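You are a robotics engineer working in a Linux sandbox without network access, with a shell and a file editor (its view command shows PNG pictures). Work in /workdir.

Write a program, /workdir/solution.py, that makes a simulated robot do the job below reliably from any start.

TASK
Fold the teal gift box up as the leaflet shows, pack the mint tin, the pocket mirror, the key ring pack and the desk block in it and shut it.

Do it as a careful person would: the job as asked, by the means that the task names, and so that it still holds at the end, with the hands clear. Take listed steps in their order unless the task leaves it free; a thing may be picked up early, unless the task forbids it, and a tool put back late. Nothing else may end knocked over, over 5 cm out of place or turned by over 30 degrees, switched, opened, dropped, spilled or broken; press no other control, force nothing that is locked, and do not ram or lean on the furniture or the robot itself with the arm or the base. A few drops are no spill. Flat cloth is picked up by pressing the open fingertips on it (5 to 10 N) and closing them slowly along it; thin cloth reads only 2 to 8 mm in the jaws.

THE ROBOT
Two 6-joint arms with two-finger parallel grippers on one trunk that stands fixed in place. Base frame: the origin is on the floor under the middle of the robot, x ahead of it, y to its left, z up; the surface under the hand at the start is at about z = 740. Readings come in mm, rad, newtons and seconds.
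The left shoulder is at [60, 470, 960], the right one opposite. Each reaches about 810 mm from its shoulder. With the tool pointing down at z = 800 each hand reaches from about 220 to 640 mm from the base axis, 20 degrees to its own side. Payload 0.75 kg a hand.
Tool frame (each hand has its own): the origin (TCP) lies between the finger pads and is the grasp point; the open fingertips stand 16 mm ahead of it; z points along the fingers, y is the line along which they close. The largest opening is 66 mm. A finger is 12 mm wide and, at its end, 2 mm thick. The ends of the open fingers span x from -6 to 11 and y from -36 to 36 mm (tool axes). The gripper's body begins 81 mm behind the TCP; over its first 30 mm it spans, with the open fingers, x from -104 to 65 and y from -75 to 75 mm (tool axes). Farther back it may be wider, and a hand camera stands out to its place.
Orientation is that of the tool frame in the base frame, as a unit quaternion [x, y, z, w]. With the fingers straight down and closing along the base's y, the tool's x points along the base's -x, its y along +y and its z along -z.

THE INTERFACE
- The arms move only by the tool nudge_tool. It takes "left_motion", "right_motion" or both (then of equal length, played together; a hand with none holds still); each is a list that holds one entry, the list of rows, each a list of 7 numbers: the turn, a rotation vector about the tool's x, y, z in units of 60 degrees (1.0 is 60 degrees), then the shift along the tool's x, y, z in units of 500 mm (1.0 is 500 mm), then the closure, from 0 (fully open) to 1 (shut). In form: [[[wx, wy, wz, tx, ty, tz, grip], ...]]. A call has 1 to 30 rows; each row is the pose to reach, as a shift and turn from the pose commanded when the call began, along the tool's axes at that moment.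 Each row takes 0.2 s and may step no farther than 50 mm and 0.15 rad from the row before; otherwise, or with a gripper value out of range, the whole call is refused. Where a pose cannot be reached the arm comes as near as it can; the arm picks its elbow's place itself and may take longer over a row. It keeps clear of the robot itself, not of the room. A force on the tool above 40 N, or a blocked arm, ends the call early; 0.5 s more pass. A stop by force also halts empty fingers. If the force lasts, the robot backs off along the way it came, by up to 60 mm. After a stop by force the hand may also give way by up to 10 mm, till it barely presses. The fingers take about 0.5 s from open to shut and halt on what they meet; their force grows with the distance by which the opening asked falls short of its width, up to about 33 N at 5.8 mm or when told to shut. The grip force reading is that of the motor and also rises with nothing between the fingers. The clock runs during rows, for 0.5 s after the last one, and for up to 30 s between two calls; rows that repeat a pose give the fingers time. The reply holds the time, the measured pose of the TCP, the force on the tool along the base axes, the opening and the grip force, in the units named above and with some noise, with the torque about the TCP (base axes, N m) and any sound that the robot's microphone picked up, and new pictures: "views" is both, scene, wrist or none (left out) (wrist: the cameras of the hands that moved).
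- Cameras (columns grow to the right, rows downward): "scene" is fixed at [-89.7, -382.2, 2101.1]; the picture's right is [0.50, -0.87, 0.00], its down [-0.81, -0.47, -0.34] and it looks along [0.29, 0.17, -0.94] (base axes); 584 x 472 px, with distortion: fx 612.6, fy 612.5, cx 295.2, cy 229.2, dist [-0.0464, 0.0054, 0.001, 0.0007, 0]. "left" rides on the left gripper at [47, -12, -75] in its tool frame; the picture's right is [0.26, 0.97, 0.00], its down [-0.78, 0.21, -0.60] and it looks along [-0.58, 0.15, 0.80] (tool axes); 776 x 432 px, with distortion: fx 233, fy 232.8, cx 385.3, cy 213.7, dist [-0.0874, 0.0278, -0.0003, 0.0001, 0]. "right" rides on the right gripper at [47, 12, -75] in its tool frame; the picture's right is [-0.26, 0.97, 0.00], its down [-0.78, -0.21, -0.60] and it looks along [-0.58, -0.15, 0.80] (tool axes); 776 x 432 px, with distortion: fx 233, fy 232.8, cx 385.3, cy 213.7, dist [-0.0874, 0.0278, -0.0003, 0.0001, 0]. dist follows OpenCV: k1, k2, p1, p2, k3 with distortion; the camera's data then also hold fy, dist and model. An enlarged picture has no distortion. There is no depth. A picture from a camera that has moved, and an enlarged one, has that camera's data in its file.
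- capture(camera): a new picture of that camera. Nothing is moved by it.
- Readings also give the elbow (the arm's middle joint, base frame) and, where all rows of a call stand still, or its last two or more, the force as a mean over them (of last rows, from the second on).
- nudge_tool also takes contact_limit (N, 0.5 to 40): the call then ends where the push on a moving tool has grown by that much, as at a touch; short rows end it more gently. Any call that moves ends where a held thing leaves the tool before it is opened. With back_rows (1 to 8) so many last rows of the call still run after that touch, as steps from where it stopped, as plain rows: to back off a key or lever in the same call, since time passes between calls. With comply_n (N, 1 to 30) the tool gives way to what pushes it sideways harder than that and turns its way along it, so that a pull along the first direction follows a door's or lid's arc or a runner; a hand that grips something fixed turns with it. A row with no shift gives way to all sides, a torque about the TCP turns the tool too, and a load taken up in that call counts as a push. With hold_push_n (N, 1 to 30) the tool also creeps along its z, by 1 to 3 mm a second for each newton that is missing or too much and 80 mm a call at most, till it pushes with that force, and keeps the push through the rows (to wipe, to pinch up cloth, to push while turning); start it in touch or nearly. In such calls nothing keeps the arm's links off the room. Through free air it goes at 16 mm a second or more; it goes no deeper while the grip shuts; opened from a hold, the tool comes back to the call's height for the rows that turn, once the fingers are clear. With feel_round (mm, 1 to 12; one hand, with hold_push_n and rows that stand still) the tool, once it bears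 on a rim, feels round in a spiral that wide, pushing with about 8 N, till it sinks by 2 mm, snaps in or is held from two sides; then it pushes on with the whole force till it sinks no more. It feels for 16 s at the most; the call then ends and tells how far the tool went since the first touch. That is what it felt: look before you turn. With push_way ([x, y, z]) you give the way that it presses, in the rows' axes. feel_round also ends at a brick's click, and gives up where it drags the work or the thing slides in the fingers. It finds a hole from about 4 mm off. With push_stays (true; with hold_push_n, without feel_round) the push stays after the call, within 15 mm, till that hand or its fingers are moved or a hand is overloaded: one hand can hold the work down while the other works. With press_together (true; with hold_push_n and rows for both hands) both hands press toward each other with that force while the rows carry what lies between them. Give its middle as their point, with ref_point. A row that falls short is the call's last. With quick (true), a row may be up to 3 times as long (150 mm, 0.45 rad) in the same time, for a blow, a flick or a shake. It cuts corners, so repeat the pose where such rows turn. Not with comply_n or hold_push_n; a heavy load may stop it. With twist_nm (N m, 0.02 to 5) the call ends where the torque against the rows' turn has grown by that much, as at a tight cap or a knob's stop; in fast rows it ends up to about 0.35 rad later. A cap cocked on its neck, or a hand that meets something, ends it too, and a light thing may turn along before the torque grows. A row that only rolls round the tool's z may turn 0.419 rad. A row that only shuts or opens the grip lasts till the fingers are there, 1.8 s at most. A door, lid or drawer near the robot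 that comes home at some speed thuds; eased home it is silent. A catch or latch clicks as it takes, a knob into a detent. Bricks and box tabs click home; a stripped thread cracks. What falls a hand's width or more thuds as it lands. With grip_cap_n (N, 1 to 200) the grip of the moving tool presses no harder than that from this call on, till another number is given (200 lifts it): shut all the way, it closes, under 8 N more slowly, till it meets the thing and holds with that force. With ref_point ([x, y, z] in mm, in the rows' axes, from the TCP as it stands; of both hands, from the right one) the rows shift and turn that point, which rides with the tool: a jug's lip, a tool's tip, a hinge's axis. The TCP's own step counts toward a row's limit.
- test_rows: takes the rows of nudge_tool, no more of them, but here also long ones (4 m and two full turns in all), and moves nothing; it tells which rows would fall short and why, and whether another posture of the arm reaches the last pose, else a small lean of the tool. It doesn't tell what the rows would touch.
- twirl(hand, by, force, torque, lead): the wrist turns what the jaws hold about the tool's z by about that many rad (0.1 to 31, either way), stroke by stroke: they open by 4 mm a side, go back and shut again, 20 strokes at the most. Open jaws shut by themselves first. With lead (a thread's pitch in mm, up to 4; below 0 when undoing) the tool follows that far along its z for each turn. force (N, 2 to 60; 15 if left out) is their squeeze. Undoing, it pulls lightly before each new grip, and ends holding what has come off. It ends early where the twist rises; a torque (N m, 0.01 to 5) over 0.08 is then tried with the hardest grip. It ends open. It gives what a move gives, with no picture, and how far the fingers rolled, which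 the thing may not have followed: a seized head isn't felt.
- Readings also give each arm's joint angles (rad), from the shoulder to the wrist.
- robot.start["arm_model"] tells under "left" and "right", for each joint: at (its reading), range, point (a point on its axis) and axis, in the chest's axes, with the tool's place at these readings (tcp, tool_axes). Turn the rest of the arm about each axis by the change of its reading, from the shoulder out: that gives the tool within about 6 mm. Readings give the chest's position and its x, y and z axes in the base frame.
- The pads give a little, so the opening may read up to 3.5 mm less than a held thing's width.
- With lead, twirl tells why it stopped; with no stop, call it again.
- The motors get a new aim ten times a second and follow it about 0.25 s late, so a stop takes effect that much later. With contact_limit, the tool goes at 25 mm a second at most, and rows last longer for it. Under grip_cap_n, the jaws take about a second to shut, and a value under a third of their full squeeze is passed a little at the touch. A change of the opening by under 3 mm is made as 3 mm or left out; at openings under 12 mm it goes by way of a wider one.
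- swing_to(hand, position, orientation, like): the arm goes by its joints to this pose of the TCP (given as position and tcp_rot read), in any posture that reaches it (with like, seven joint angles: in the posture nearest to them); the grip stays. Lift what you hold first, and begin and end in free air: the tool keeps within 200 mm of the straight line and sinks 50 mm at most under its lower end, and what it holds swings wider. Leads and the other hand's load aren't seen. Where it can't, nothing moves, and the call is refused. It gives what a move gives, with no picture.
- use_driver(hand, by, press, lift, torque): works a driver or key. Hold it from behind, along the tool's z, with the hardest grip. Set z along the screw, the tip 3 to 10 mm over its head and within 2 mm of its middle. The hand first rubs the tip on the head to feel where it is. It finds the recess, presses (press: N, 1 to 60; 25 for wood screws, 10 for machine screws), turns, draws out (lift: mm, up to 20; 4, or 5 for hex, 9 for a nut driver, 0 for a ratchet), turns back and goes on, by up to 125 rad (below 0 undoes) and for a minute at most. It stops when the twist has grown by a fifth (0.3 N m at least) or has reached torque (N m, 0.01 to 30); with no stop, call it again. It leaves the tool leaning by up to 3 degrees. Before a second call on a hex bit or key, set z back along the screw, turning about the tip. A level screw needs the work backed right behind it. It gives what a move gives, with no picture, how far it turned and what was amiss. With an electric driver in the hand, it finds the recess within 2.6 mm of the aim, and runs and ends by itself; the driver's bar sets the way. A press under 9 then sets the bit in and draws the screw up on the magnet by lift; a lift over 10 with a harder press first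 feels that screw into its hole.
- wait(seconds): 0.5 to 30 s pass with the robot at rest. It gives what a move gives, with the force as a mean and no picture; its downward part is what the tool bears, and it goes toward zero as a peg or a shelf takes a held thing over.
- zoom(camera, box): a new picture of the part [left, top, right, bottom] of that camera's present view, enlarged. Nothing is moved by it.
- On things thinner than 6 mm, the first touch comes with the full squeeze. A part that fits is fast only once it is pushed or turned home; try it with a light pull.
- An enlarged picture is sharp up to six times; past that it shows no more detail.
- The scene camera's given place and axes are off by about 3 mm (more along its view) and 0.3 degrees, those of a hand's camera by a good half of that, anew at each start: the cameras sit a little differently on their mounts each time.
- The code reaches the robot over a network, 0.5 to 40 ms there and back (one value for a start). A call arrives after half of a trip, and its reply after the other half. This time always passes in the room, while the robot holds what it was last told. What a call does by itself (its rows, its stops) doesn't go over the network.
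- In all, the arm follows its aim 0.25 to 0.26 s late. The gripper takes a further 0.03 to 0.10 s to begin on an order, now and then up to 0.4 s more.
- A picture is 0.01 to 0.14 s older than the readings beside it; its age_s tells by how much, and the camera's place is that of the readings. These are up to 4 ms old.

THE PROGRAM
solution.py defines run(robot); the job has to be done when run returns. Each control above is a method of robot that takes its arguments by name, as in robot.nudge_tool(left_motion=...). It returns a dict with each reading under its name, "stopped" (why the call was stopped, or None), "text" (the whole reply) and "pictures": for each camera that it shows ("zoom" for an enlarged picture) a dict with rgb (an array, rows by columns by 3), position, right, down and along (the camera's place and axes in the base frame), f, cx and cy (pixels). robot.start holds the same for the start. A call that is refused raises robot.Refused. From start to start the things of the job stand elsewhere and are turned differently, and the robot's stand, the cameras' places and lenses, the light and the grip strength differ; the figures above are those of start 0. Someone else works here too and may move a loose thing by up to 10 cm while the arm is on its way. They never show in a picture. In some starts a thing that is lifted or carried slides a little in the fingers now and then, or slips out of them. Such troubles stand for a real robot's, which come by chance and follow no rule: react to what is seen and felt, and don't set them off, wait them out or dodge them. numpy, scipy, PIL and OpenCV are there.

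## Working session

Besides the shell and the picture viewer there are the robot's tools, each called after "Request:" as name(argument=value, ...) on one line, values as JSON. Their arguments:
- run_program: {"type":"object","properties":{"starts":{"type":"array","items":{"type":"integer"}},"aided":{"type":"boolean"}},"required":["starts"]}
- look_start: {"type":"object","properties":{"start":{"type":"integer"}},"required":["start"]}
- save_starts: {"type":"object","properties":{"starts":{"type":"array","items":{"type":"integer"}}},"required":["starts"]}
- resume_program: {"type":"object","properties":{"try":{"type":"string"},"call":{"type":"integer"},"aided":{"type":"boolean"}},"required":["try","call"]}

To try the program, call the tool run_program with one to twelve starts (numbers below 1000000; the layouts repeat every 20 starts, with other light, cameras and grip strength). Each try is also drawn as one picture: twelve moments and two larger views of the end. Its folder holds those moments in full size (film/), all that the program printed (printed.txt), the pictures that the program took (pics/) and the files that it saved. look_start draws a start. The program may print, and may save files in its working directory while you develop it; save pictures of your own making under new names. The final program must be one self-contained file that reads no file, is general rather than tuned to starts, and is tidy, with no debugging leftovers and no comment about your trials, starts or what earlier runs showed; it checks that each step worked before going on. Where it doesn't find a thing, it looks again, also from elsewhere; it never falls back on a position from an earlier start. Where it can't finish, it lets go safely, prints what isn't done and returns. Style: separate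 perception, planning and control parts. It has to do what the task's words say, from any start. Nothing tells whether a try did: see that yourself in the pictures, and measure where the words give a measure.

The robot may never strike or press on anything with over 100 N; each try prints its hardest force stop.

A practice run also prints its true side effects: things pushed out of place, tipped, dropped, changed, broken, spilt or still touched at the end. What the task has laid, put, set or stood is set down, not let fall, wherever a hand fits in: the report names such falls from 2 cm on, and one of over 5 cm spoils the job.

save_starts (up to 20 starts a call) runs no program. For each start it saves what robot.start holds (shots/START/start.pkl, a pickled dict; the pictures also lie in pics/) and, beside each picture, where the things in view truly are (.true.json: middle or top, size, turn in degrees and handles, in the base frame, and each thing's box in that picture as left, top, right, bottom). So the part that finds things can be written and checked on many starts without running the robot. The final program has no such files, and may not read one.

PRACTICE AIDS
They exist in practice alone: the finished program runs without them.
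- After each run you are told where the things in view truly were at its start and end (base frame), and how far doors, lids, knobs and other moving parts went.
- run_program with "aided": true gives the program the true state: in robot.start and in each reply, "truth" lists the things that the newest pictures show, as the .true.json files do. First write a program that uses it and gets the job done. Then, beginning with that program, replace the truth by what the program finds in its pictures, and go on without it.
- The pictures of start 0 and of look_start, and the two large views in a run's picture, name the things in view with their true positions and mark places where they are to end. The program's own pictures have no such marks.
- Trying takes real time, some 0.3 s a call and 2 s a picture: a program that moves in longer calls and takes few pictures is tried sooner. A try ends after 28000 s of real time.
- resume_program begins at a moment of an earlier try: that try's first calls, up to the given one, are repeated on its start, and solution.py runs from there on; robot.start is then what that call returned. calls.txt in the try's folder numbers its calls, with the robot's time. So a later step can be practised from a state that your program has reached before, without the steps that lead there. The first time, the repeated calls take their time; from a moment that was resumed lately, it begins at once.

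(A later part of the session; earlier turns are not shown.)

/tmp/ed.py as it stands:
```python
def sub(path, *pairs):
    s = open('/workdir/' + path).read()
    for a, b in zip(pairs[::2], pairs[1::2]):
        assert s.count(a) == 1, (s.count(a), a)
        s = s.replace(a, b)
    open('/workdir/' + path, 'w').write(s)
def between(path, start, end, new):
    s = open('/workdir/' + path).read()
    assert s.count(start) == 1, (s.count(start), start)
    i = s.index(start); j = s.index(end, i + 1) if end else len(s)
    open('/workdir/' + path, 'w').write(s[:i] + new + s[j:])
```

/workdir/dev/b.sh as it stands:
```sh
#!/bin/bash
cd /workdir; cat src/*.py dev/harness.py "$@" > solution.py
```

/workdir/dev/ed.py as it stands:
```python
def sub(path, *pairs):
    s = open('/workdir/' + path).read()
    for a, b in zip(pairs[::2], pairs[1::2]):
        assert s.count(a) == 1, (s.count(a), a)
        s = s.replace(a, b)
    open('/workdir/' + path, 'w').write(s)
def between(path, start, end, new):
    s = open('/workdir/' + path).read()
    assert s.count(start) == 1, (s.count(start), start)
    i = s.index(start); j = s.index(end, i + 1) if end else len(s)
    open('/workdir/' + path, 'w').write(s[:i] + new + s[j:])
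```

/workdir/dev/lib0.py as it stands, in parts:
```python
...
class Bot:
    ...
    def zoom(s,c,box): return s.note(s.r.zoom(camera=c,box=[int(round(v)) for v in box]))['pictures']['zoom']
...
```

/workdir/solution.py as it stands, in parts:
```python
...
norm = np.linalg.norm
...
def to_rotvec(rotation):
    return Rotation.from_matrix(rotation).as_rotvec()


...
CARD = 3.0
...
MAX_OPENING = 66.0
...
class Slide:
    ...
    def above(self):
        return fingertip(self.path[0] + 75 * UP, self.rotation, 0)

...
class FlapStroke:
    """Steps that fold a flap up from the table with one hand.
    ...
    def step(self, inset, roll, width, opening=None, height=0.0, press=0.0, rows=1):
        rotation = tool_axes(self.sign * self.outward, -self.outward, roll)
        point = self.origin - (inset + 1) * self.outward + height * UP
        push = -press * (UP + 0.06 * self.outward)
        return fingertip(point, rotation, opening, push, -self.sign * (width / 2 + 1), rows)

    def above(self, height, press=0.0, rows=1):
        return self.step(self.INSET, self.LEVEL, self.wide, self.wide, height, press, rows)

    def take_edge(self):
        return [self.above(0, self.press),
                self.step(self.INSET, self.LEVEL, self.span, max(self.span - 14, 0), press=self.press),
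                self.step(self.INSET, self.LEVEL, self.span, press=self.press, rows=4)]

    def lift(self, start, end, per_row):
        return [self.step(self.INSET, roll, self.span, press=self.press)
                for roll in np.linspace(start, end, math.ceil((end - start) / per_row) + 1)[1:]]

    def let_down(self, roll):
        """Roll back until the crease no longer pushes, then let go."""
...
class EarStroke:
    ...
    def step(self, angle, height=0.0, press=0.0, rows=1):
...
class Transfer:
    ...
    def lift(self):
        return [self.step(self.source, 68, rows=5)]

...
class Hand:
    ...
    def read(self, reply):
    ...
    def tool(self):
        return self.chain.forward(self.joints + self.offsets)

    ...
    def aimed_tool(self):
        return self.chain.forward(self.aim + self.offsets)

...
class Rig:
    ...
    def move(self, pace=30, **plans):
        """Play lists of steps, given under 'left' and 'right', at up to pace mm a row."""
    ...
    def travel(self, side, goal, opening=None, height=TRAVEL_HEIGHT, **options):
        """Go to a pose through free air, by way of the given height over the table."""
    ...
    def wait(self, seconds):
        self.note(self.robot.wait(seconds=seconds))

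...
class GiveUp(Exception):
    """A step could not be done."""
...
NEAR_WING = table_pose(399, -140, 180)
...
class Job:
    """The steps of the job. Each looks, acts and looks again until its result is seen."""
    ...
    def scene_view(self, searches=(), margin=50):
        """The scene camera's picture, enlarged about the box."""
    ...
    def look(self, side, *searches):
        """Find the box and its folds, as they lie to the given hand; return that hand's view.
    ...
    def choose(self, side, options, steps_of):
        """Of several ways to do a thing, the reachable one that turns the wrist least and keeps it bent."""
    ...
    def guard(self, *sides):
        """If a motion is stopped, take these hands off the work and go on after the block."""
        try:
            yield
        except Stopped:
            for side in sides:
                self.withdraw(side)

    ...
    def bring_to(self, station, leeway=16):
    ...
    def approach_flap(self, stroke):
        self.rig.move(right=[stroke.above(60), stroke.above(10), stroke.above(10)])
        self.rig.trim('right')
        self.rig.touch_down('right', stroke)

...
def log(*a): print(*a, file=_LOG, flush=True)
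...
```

```bash
cd /workdir; cat > dev/x4.py <<'E'

VARIANTS = eval(open('/workdir/dev/variants.txt').read())
SHOTS = []
def shot(job, tag, pic=True):
    R = job.rig.robot; R.truth = {}; h = job.hands['right']
    if pic:
        r = R.zoom(camera='right', box=[270, 110, 530, 255]); SHOTS.append(r['pictures']['zoom']['rgb'])
    else: job.scene_view()
    t = R.truth.get('right lid wing'); l = R.truth.get('lid')
    tilt = math.degrees(to_rotvec(h.tool[:3, :3] @ h.aimed_tool[:3, :3].T)[1])
    return '%s F%.0f w%.1f s%.0f t%+.1f a%s' % (tag, h.force[2], h.width, h.squeeze, tilt, '%.0f' % t['now'] if t else '?')
def x_crease(self):
    name = 'right lid wing'; right = self.hands['right']
    for var in VARIANTS:
        with self.guard('right'):
            self.bring_to(NEAR_WING)
            along = var.get('along', -28)
            sign = self.choose('right', (1, -1), lambda sign: [FlapStroke(self.box, [name], along, sign).step(2, part, CARD) for part in (0, 25, 48)])
            self.rig.travel('right', FlapStroke(self.box, [name], along, sign).above(75).tool, MAX_OPENING, height=90)
            self.look('right')
            stroke = FlapStroke(self.box, [name], along, sign); stroke.LEVEL = var.get('level', -2.5); T = []
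            self.approach_flap(stroke)
            self.rig.move(right=[stroke.above(0, stroke.press, rows=3)])
            stroke.press += np.clip(27 - norm(right.force), 0, var.get('top', 12))
            T.append(shot(self, 'p'))
            self.rig.move(right=stroke.take_edge(), grip_cap_n=10); T.append(shot(self, 'e'))
            self.rig.move(right=stroke.lift(stroke.LEVEL, 3, 2), grip_cap_n=10); T.append(shot(self, '3'))
            stroke.press -= max(norm(right.force) - 27, 0)
            for start, end, per_row, squeeze, pause in var.get('stages', ((3, 10, 1.5, 17, 3), (10, 17, 1, 18, 3))):
                self.rig.move(right=stroke.lift(start, end, per_row), pace=45, grip_cap_n=squeeze); T.append(shot(self, str(end)))
                if right.squeeze < 3: break
                self.rig.wait(pause)
            ok = right.squeeze >= 3
            while len(SHOTS) % 5: SHOTS.append(SHOTS[0] * 0)
            log(var, 'OK' if ok else 'MISS', ' | '.join(T))
            self.rig.move(right=stroke.let_down(end), pace=45)
            if ok: break
    S = [cv2.resize(s, (390, 218), interpolation=cv2.INTER_AREA) for s in SHOTS[:len(SHOTS) // 5 * 5]]
    cv2.imwrite('shots.png', np.vstack([np.hstack(S[i:i + 5]) for i in range(0, len(S), 5)])[..., ::-1])
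    raise GiveUp('enough')
x_crease.__name__ = 'crease_lid_flaps'; Job.crease_lid_flaps = x_crease
E
echo "[{}, {}, {'level':-1}, {'level':-5}, {'level':-5}, {'level':-7}]" > dev/variants.txt
dev/b.sh dev/x4.py; python3 -c "import ast;ast.parse(open('solution.py').read())" && echo ok
```

```text
ok
```

Request:
resume_program(try="072_start128", call=446, aided=true)

```text
start 128: the program ran to its end; ended at 984 s after 91 calls; force stops 2, the hardest at 42 N; side effects: none; picture: runs/075_start128/film.png
truly, at the start (base frame, mm): teal gift box middle [359.0, -233.0, 741.0], turned 151.0 degrees; mint tin middle [393.0, 227.0, 752.0], turned -140.0 degrees; teal gift box inside top [358.0, -235.0, 743.0], turned 151.0 degrees; pocket mirror middle [393.0, 96.0, 752.0], turned -123.0 degrees; key ring pack middle [457.0, 147.0, 752.0], turned -146.0 degrees; desk block middle [330.0, 179.0, 752.0], turned -147.0 degrees; teal gift box front wall middle [421.0, -123.0, 741.0], turned to -0.0 degrees (shut 90.0, open 0.0); teal gift box wall top middle [435.0, -98.0, 741.0], turned to -0.0 degrees (shut 90.0, open 0.0); teal gift box inner wall middle [449.0, -74.0, 741.0], turned to 0.0 degrees (shut 90.0, open 0.0); teal gift box right side middle [253.0, -174.0, 741.0], turned to 0.0 degrees (shut 90.0, open 0.0); teal gift box right front ear middle [316.0, -63.0, 741.0], turned to -0.0 degrees (shut 90.0, open 0.0); order tray middle [393.0, 162.0, 744.0], turned -143.0 degrees; teal gift box left side middle [465.0, -293.0, 741.0], turned to 0.0 degrees (shut 90.0, open 0.0); teal gift box left front ear middle [528.0, -182.0, 741.0], turned to -0.0 degrees (shut 90.0, open 0.0); teal gift box back wall middle [297.0, -344.0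, 741.0], turned to -0.0 degrees (shut 90.0, open 0.0); teal gift box right back ear middle [192.0, -284.0, 741.0], turned to 0.0 degrees (shut 90.0, open 0.0)
truly, at the end (base frame, mm): teal gift box middle [397.0, -141.0, 742.0], turned 180.0 degrees; mint tin middle [393.0, 227.0, 752.0], turned -140.0 degrees; teal gift box inside top [397.0, -142.0, 743.0], turned 180.0 degrees; pocket mirror middle [393.0, 96.0, 752.0], turned -123.0 degrees; key ring pack middle [457.0, 147.0, 752.0], turned -146.0 degrees; desk block middle [330.0, 179.0, 752.0], turned -147.0 degrees; teal gift box right lid wing middle [285.0, -392.0, 742.0], turned to 0.0 degrees (shut 90.0, open 0.0); teal gift box right back ear middle [327.0, -247.0, 767.0], turned to 73.1 degrees (shut 90.0, open 0.0); teal gift box lid middle [396.0, -389.0, 741.0], turned to 0.0 degrees (shut 90.0, open 0.0); teal gift box back wall middle [397.0, -267.0, 742.0], turned to -0.0 degrees (shut 90.0, open 0.0); teal gift box lid flap middle [396.0, -506.0, 742.0], turned to 0.1 degrees (shut 90.0, open 0.0); teal gift box left back ear middle [467.0, -248.0, 767.0], turned to 71.9 degrees (shut 90.0, open 0.0); teal gift box right side middle [300.0, -140.0, 767.0], turned to 89.5 degrees (shut 90.0, open 0.0); teal gift box left lid wing middle [508.0, -393.0, 742.0], turned to 0.5 degrees (shut 90.0, open 0.0); white printed t-shirt middle [436.0, 416.0, 764.0], its own corners (two of the hem, then the upper outer ends) [[429.0, 445.0, 741.0], [417.0, 423.0, 741.0], [459.0, 366.0, 741.0], [356.0, 432.0, 747.0]], the middle of its top edge [497.0, 416.0, 750.0], 23% lying open; teal gift box left side middle [494.0, -141.0, 767.0], turned to 89.4 degrees (shut 90.0, open 0.0)
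truly, parts that move: teal gift box front wall turns from 90 (shut) to 0 (open) degrees: -0 at the start, -0.1 to 90.6 on the way, 89.4 at the end; teal gift box wall top turns from 90 (shut) to 0 (open) degrees: -0 at the start, -0.9 to 92.8 on the way, 91.7 at the end; teal gift box inner wall turns from 90 (shut) to 0 (open) degrees: 0 at the start, 0 to 124.1 on the way, 87.4 at the end; teal gift box right side turns from 90 (shut) to 0 (open) degrees: 0 at the start, 0 to 158.1 on the way, 89.5 at the end; teal gift box right front ear turns from 90 (shut) to 0 (open) degrees: -0 at the start, -69.8 to 141.5 on the way, 89.6 at the end; teal gift box left side turns from 90 (shut) to 0 (open) degrees: 0 at the start, 0 to 147.3 on the way, 89.4 at the end; teal gift box left front ear turns from 90 (shut) to 0 (open) degrees: -0 at the start, -30.1 to 134.7 on the way, 89.6 at the end; teal gift box back wall turns from 90 (shut) to 0 (open) degrees: -0 at the start, -0.3 to 0.2 on the way, -0 at the end
```

```bash
cd /workdir; cut -c1-220 runs/075_start128/out.txt | grep -v TEXT; ls runs/075_start128 | head -20
```

```text
resumed /workdir/runs/072_start128/ck_lock_front.pkl
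t888 c449 r [353 -139 180] e[-4.2 0.8 -0.4] z0.6 [38, 301] iw=92(87!)
t900 c455 r [400 -137 180] e[-1.2 1.2 -0.9] z-4.1 [158, 312] 
{} MISS p F24 w55.4 s0 t+0.4 a0 | e F25 w45.6 s8 t+0.9 a0 | 3 F17 w40.2 s1 t+0.1 a1 | 10 F18 w32.8 s0 t-0.1 a1
t915 c471 r [397 -138 179] e[-1.0 0.5 -0.8] z-4.0 [142, 323] 
{} MISS p F23 w55.8 s2 t+0.1 a1 | e F20 w47.6 s9 t+0.5 a1 | 3 F24 w47.6 s8 t+0.4 a7 | 10 F18 w41.0 s0 t-0.1 a0
t931 c487 r [395 -139 179] e[-1.0 1.0 -0.8] z-3.9 [154, 326] 
  STOP c492 ['x_crease', 'move', 'dev_send'] stopped in row 3 (right hand): the force on the tool passed 
t943 c498 r [396 -138 179] e[-1.0 1.1 -0.7] z-3.6 [158, 329] 
{'level': -5} MISS p F24 w54.6 s0 t+0.4 a0 | e F19 w40.2 s8 t+1.2 a0 | 3 F19 w40.2 s8 t+1.1 a8 | 10 F13 w33.5 s0 t+0.7 a0
t960 c515 r [395 -139 179] e[-1.7 1.1 -0.4] z-3.4 [152, 329] 
  STOP c518 ['x_crease', 'approach_flap', 'touch_down'] stopped in row 3 (right hand): the force on the tool passed 
t969 c524 r [395 -139 179] e[-1.1 1.0 -0.4] z-3.2 [153, 335] 
{'level': -7} MISS p F19 w53.8 s0 t+0.1 a0 | e F34 w40.2 s5 t+2.0 a0 | 3 F16 w33.1 s0 t+1.6 a0 | 10 F17 w33.1 s0 t+1.8 a0
FAILED enough
end wall 195
calls.txt
film
film.png
look_0449.pkl
look_0455.pkl
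look_0471.pkl
look_0487.pkl
look_0498.pkl
look_0515.pkl
look_0524.pkl
out.txt
pics
printed.txt
shots.png
solution.py
trace.txt
```

View /workdir/runs/075_start128/shots.png

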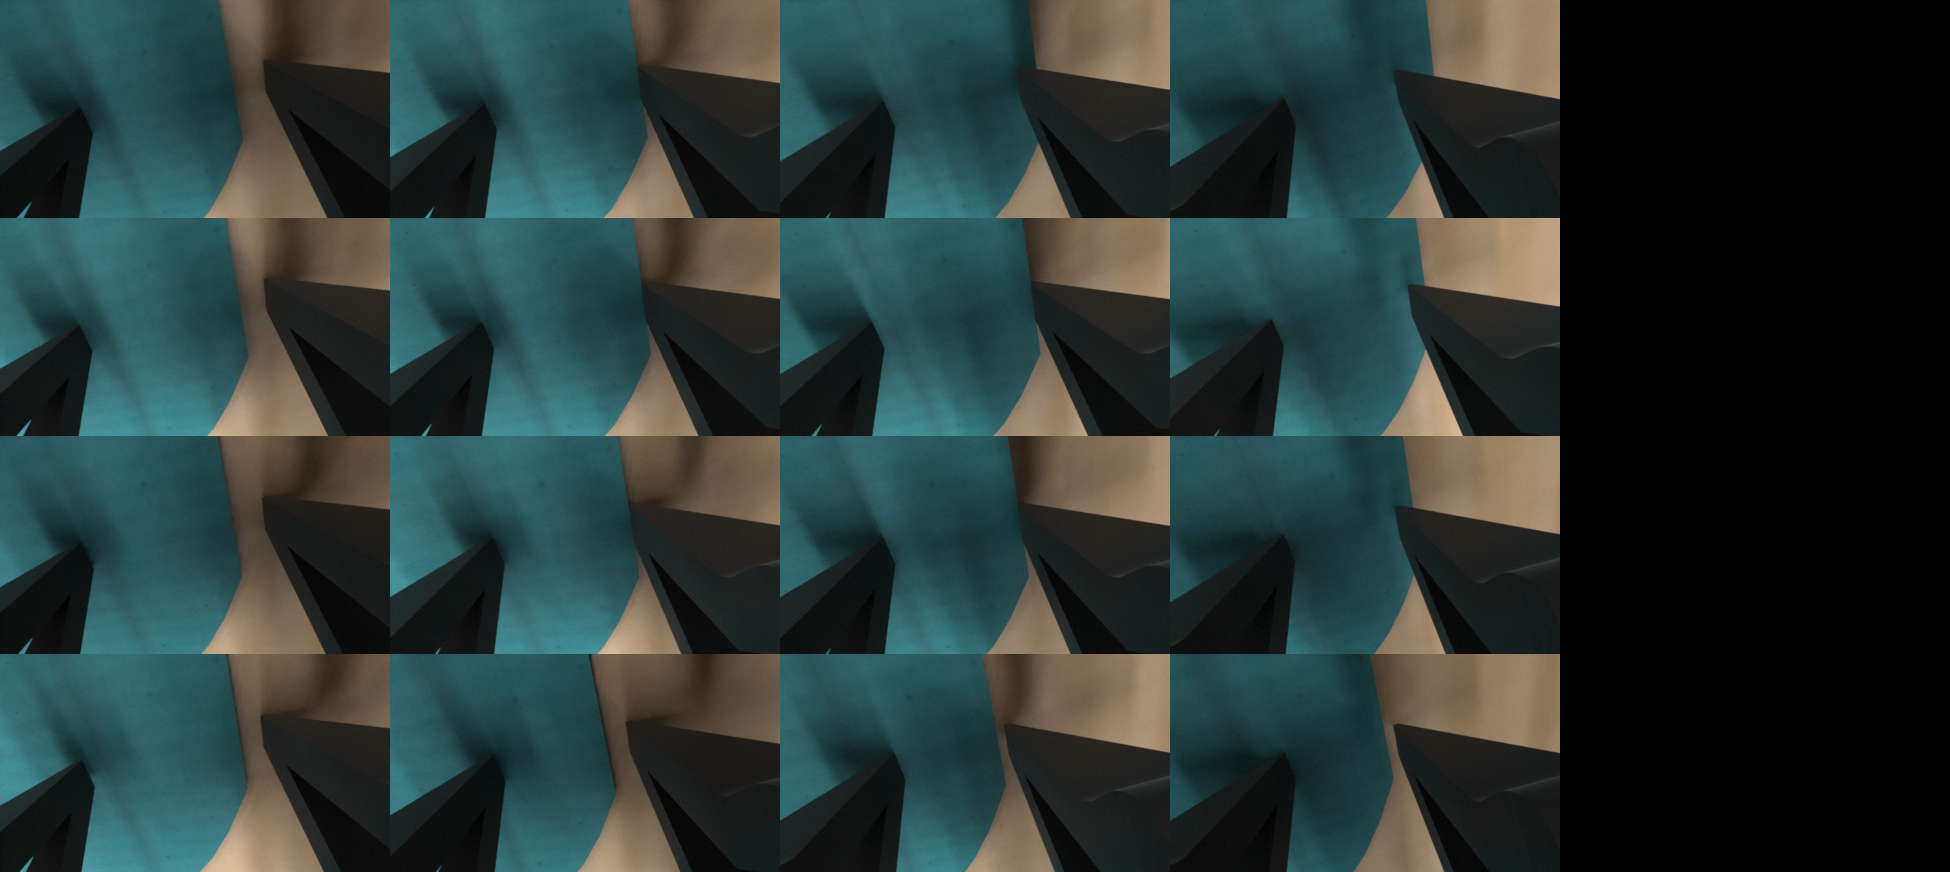

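```bash
cd /workdir; python3 - <<'E'
exec(open('dev/ed.py').read())
sub('dev/x4.py',"self.rig.move(right=stroke.lift(stroke.LEVEL, 3, 2), grip_cap_n=10); T.append(shot(self, '3'))",
"self.rig.move(right=[stroke.step(stroke.INSET, stroke.LEVEL, stroke.span, press=stroke.press, rows=2)] + stroke.lift(stroke.LEVEL, 3, 2), grip_cap_n=var.get('cap', 10)); T.append(shot(self, '3'))",
"var.get('top', 12)","var.get('top', 6)")
E
echo "[{'cap':17}]*3 + [{'cap':21,'stages':((3,10,1.5,22,3),(10,17,1,22,3))}]*3" > dev/variants.txt
dev/b.sh dev/x4.py; python3 -c "import ast;ast.parse(open('solution.py').read())" && echo ok
```

```text
ok
```

Request:
resume_program(try="072_start128", call=446, aided=true)

```text
start 128: the program ran to its end; ended at 1010 s after 110 calls; force stops 1, the hardest at 46 N; side effects: none; picture: runs/076_start128/film.png
truly, at the start (base frame, mm): teal gift box middle [359.0, -233.0, 741.0], turned 151.0 degrees; mint tin middle [393.0, 227.0, 752.0], turned -140.0 degrees; teal gift box inside top [358.0, -235.0, 743.0], turned 151.0 degrees; pocket mirror middle [393.0, 96.0, 752.0], turned -123.0 degrees; key ring pack middle [457.0, 147.0, 752.0], turned -146.0 degrees; desk block middle [330.0, 179.0, 752.0], turned -147.0 degrees; teal gift box front wall middle [421.0, -123.0, 741.0], turned to -0.0 degrees (shut 90.0, open 0.0); teal gift box wall top middle [435.0, -98.0, 741.0], turned to -0.0 degrees (shut 90.0, open 0.0); teal gift box inner wall middle [449.0, -74.0, 741.0], turned to 0.0 degrees (shut 90.0, open 0.0); teal gift box right side middle [253.0, -174.0, 741.0], turned to 0.0 degrees (shut 90.0, open 0.0); teal gift box right front ear middle [316.0, -63.0, 741.0], turned to -0.0 degrees (shut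 90.0, open 0.0); order tray middle [393.0, 162.0, 744.0], turned -143.0 degrees; teal gift box left side middle [465.0, -293.0, 741.0], turned to 0.0 degrees (shut 90.0, open 0.0); teal gift box left front ear middle [528.0, -182.0, 741.0], turned to -0.0 degrees (shut 90.0, open 0.0); teal gift box back wall middle [297.0, -344.0, 741.0], turned to -0.0 degrees (shut 90.0, open 0.0); teal gift box right back ear middle [192.0, -284.0, 741.0], turned to 0.0 degrees (shut 90.0, open 0.0)
truly, at the end (base frame, mm): teal gift box middle [399.0, -138.0, 742.0], turned 179.0 degrees; mint tin middle [393.0, 227.0, 752.0], turned -140.0 degrees; teal gift box inside top [399.0, -140.0, 743.0], turned 179.0 degrees; pocket mirror middle [393.0, 96.0, 752.0], turned -123.0 degrees; key ring pack middle [457.0, 147.0, 752.0], turned -146.0 degrees; desk block middle [330.0, 179.0, 752.0], turned -147.0 degrees; teal gift box right lid wing middle [285.0, -389.0, 743.0], turned to 3.4 degrees (shut 90.0, open 0.0); teal gift box right back ear middle [328.0, -244.0, 767.0], turned to 73.1 degrees (shut 90.0, open 0.0); teal gift box lid middle [396.0, -387.0, 741.0], turned to 0.0 degrees (shut 90.0, open 0.0); teal gift box back wall middle [398.0, -265.0, 742.0], turned to -0.0 degrees (shut 90.0, open 0.0); teal gift box lid flap middle [395.0, -504.0, 742.0], turned to 0.1 degrees (shut 90.0, open 0.0); teal gift box left back ear middle [468.0, -246.0, 767.0], turned to 71.9 degrees (shut 90.0, open 0.0); teal gift box right side middle [302.0, -137.0, 767.0], turned to 89.5 degrees (shut 90.0, open 0.0); teal gift box left lid wing middle [508.0, -391.0, 742.0], turned to 0.5 degrees (shut 90.0, open 0.0); white printed t-shirt middle [436.0, 416.0, 764.0], its own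 corners (two of the hem, then the upper outer ends) [[429.0, 445.0, 741.0], [417.0, 423.0, 741.0], [459.0, 366.0, 741.0], [356.0, 432.0, 747.0]], the middle of its top edge [497.0, 416.0, 750.0], 23% lying open; teal gift box left side middle [496.0, -139.0, 767.0], turned to 89.4 degrees (shut 90.0, open 0.0)
truly, parts that move: teal gift box front wall turns from 90 (shut) to 0 (open) degrees: -0 at the start, -0 to 89.4 on the way, 89.4 at the end; teal gift box wall top turns from 90 (shut) to 0 (open) degrees: -0 at the start, -0 to 91.7 on the way, 91.7 at the end; teal gift box inner wall turns from 90 (shut) to 0 (open) degrees: 0 at the start, 0 to 87.4 on the way, 87.4 at the end; teal gift box right side turns from 90 (shut) to 0 (open) degrees: 0 at the start, 0 to 89.5 on the way, 89.5 at the end; teal gift box right front ear turns from 90 (shut) to 0 (open) degrees: -0 at the start, -0 to 89.6 on the way, 89.6 at the end; teal gift box left side turns from 90 (shut) to 0 (open) degrees: 0 at the start, 0 to 89.5 on the way, 89.4 at the end; teal gift box left front ear turns from 90 (shut) to 0 (open) degrees: -0 at the start, -0 to 89.6 on the way, 89.6 at the end; teal gift box back wall turns from 90 (shut) to 0 (open) degrees: -0 at the start, -0.1 to -0 on the way, -0 at the end
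```

```bash
cd /workdir; cut -c1-240 runs/076_start128/out.txt | grep -v "TEXT\|^t[0-9]"
```

```text
resumed /workdir/runs/072_start128/ck_lock_front.pkl
{'cap': 17} MISS p F26 w55.8 s0 t+0.3 a0 | e F24 w46.0 s8 t+0.8 a0 | 3 F24 w45.6 s15 t+0.5 a6 | 10 F15 w32.4 s0 t-0.3 a0
{'cap': 17} MISS p F19 w55.8 s2 t+0.1 a0 | e F24 w48.4 s8 t+0.5 a0 | 3 F28 w48.0 s15 t+0.4 a7 | 10 F14 w32.8 s1 t-0.8 a0
  STOP c496 ['x_crease', 'move', 'dev_send'] stopped in row 2 (right hand): the force on the tool passed 
{'cap': 21, 'stages': ((3, 10, 1.5, 22, 3), (10, 17, 1, 22, 3))} MISS p F22 w56.2 s2 t-0.0 a1 | e F28 w46.8 s8 t+0.2 a0 | 3 F26 w46.4 s18 t+0.2 a7 | 10 F25 w46.0 s17 t+0.2 a14 | 17 F20 w32.0 s0 t-0.3 a3
{'cap': 21, 'stages': ((3, 10, 1.5, 22, 3), (10, 17, 1, 22, 3))} MISS p F24 w55.0 s0 t+0.2 a3 | e F28 w45.2 s8 t+0.5 a3 | 3 F24 w44.9 s21 t+0.0 a9 | 10 F25 w39.0 s18 t+0.6 a15 | 17 F20 w30.4 s0 t+0.9 a2
{'cap': 21, 'stages': ((3, 10, 1.5, 22, 3), (10, 17, 1, 22, 3))} MISS p F28 w55.0 s0 t+0.1 a3 | e F27 w45.6 s8 t+0.6 a4 | 3 F25 w45.2 s18 t+0.2 a9 | 10 F24 w44.9 s18 t+0.4 a17 | 17 F17 w31.6 s0 t+0.5 a3
FAILED enough
end wall 333
```

```bash
cd /workdir; cat > dev/variants.txt <<'E'
[{'cap':19,'top':3,'stages':((3,24,4,19,0),)}]*2 + [{'cap':19,'top':3,'stages':((3,8,.6,19,3),(8,12,.4,19,3),(12,17,.4,19,3))}]*2 + [{'cap':19,'top':3,'along':10,'stages':((3,10,1.5,19,3),(10,17,1,19,3))}]*2
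E
sed -i "s/log(var, 'OK'/log(len(str(var)), 'OK'/" dev/x4.py; sed -i "s/T.append(shot(self, 'p'))/pass/" dev/x4.py; dev/b.sh dev/x4.py; python3 -c "import ast;ast.parse(open('solution.py').read())" && echo ok
```

```text
ok
```

```bash
cd /workdir; ls; ls src dev runs | head -150; wc -l src/*.py
```

```text
dev
pics
runs
shots
solution.py
src
start0
dev:
b.sh
dry.py
e1.py
e10.py
e11.py
e12.py
e13.py
e14.py
e15.py
e16.py
e17.py
e18.py
e19.py
e2.py
e20.py
e21.py
e22.py
e23.py
e3.py
e30.py
e31.py
e32.py
e33.py
e4.py
e5.py
e6.py
e7.py
e8.py
e9.py
ed.py
harness.py
ik.py
keep
l.sh
lib0.py
lib1.py
lib2.py
mk.sh
mont.py
o.sh
p0.py
p1.py
s1.py
s2.py
s3.py
t1.py
t2.py
t3.py
t4.py
t5.py
t6.py
top.py
variants.txt
vis0.py
vis1.py
x1.py
x2.py
x3.py
x4.py

runs:
002_start1
003_start0
004_start10
005_start14
006_start14
007_start0
007_start10
007_start14
008_start10
009_start0
009_start10
010_start10
011_start10
012_start10
013_start10
014_start10
015_start10
016_start10
017_start10
018_start10
019_start10
020_start10
021_start10
022_start10
023_start10
024_start10
025_start0
025_start10
026_start10
027_start10
028_start10
029_start10
030_start10
031_start10
032_start10
033_start10
034_start10
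035_start10
036_start10
037_start10
038_start10
039_start10
040_start10
041_start10
042_start10
043_start10
044_start10
045_start10
046_start10
047_start10
048_start10
049_start10
050_start10
051_start10
052_start10
053_start10
054_start10
055_start10
056_start10
057_start10
058_start0
058_start13
058_start14
058_start17
058_start3
058_start7
059_start0
059_start13
059_start15
059_start17
059_start3
059_start7
060_start0
060_start13
060_start15
060_start17
060_start3
060_start7
061_start15
062_start15
063_start15
064_start0
064_start1
064_start10
064_start13
064_start17
064_start3
064_start4
    93 src/10_geometry.py
   113 src/20_box.py
   318 src/30_perception.py
   147 src/35_items.py
   577 src/40_planning.py
   313 src/50_control.py
   709 src/60_job.py
  2270 total
```

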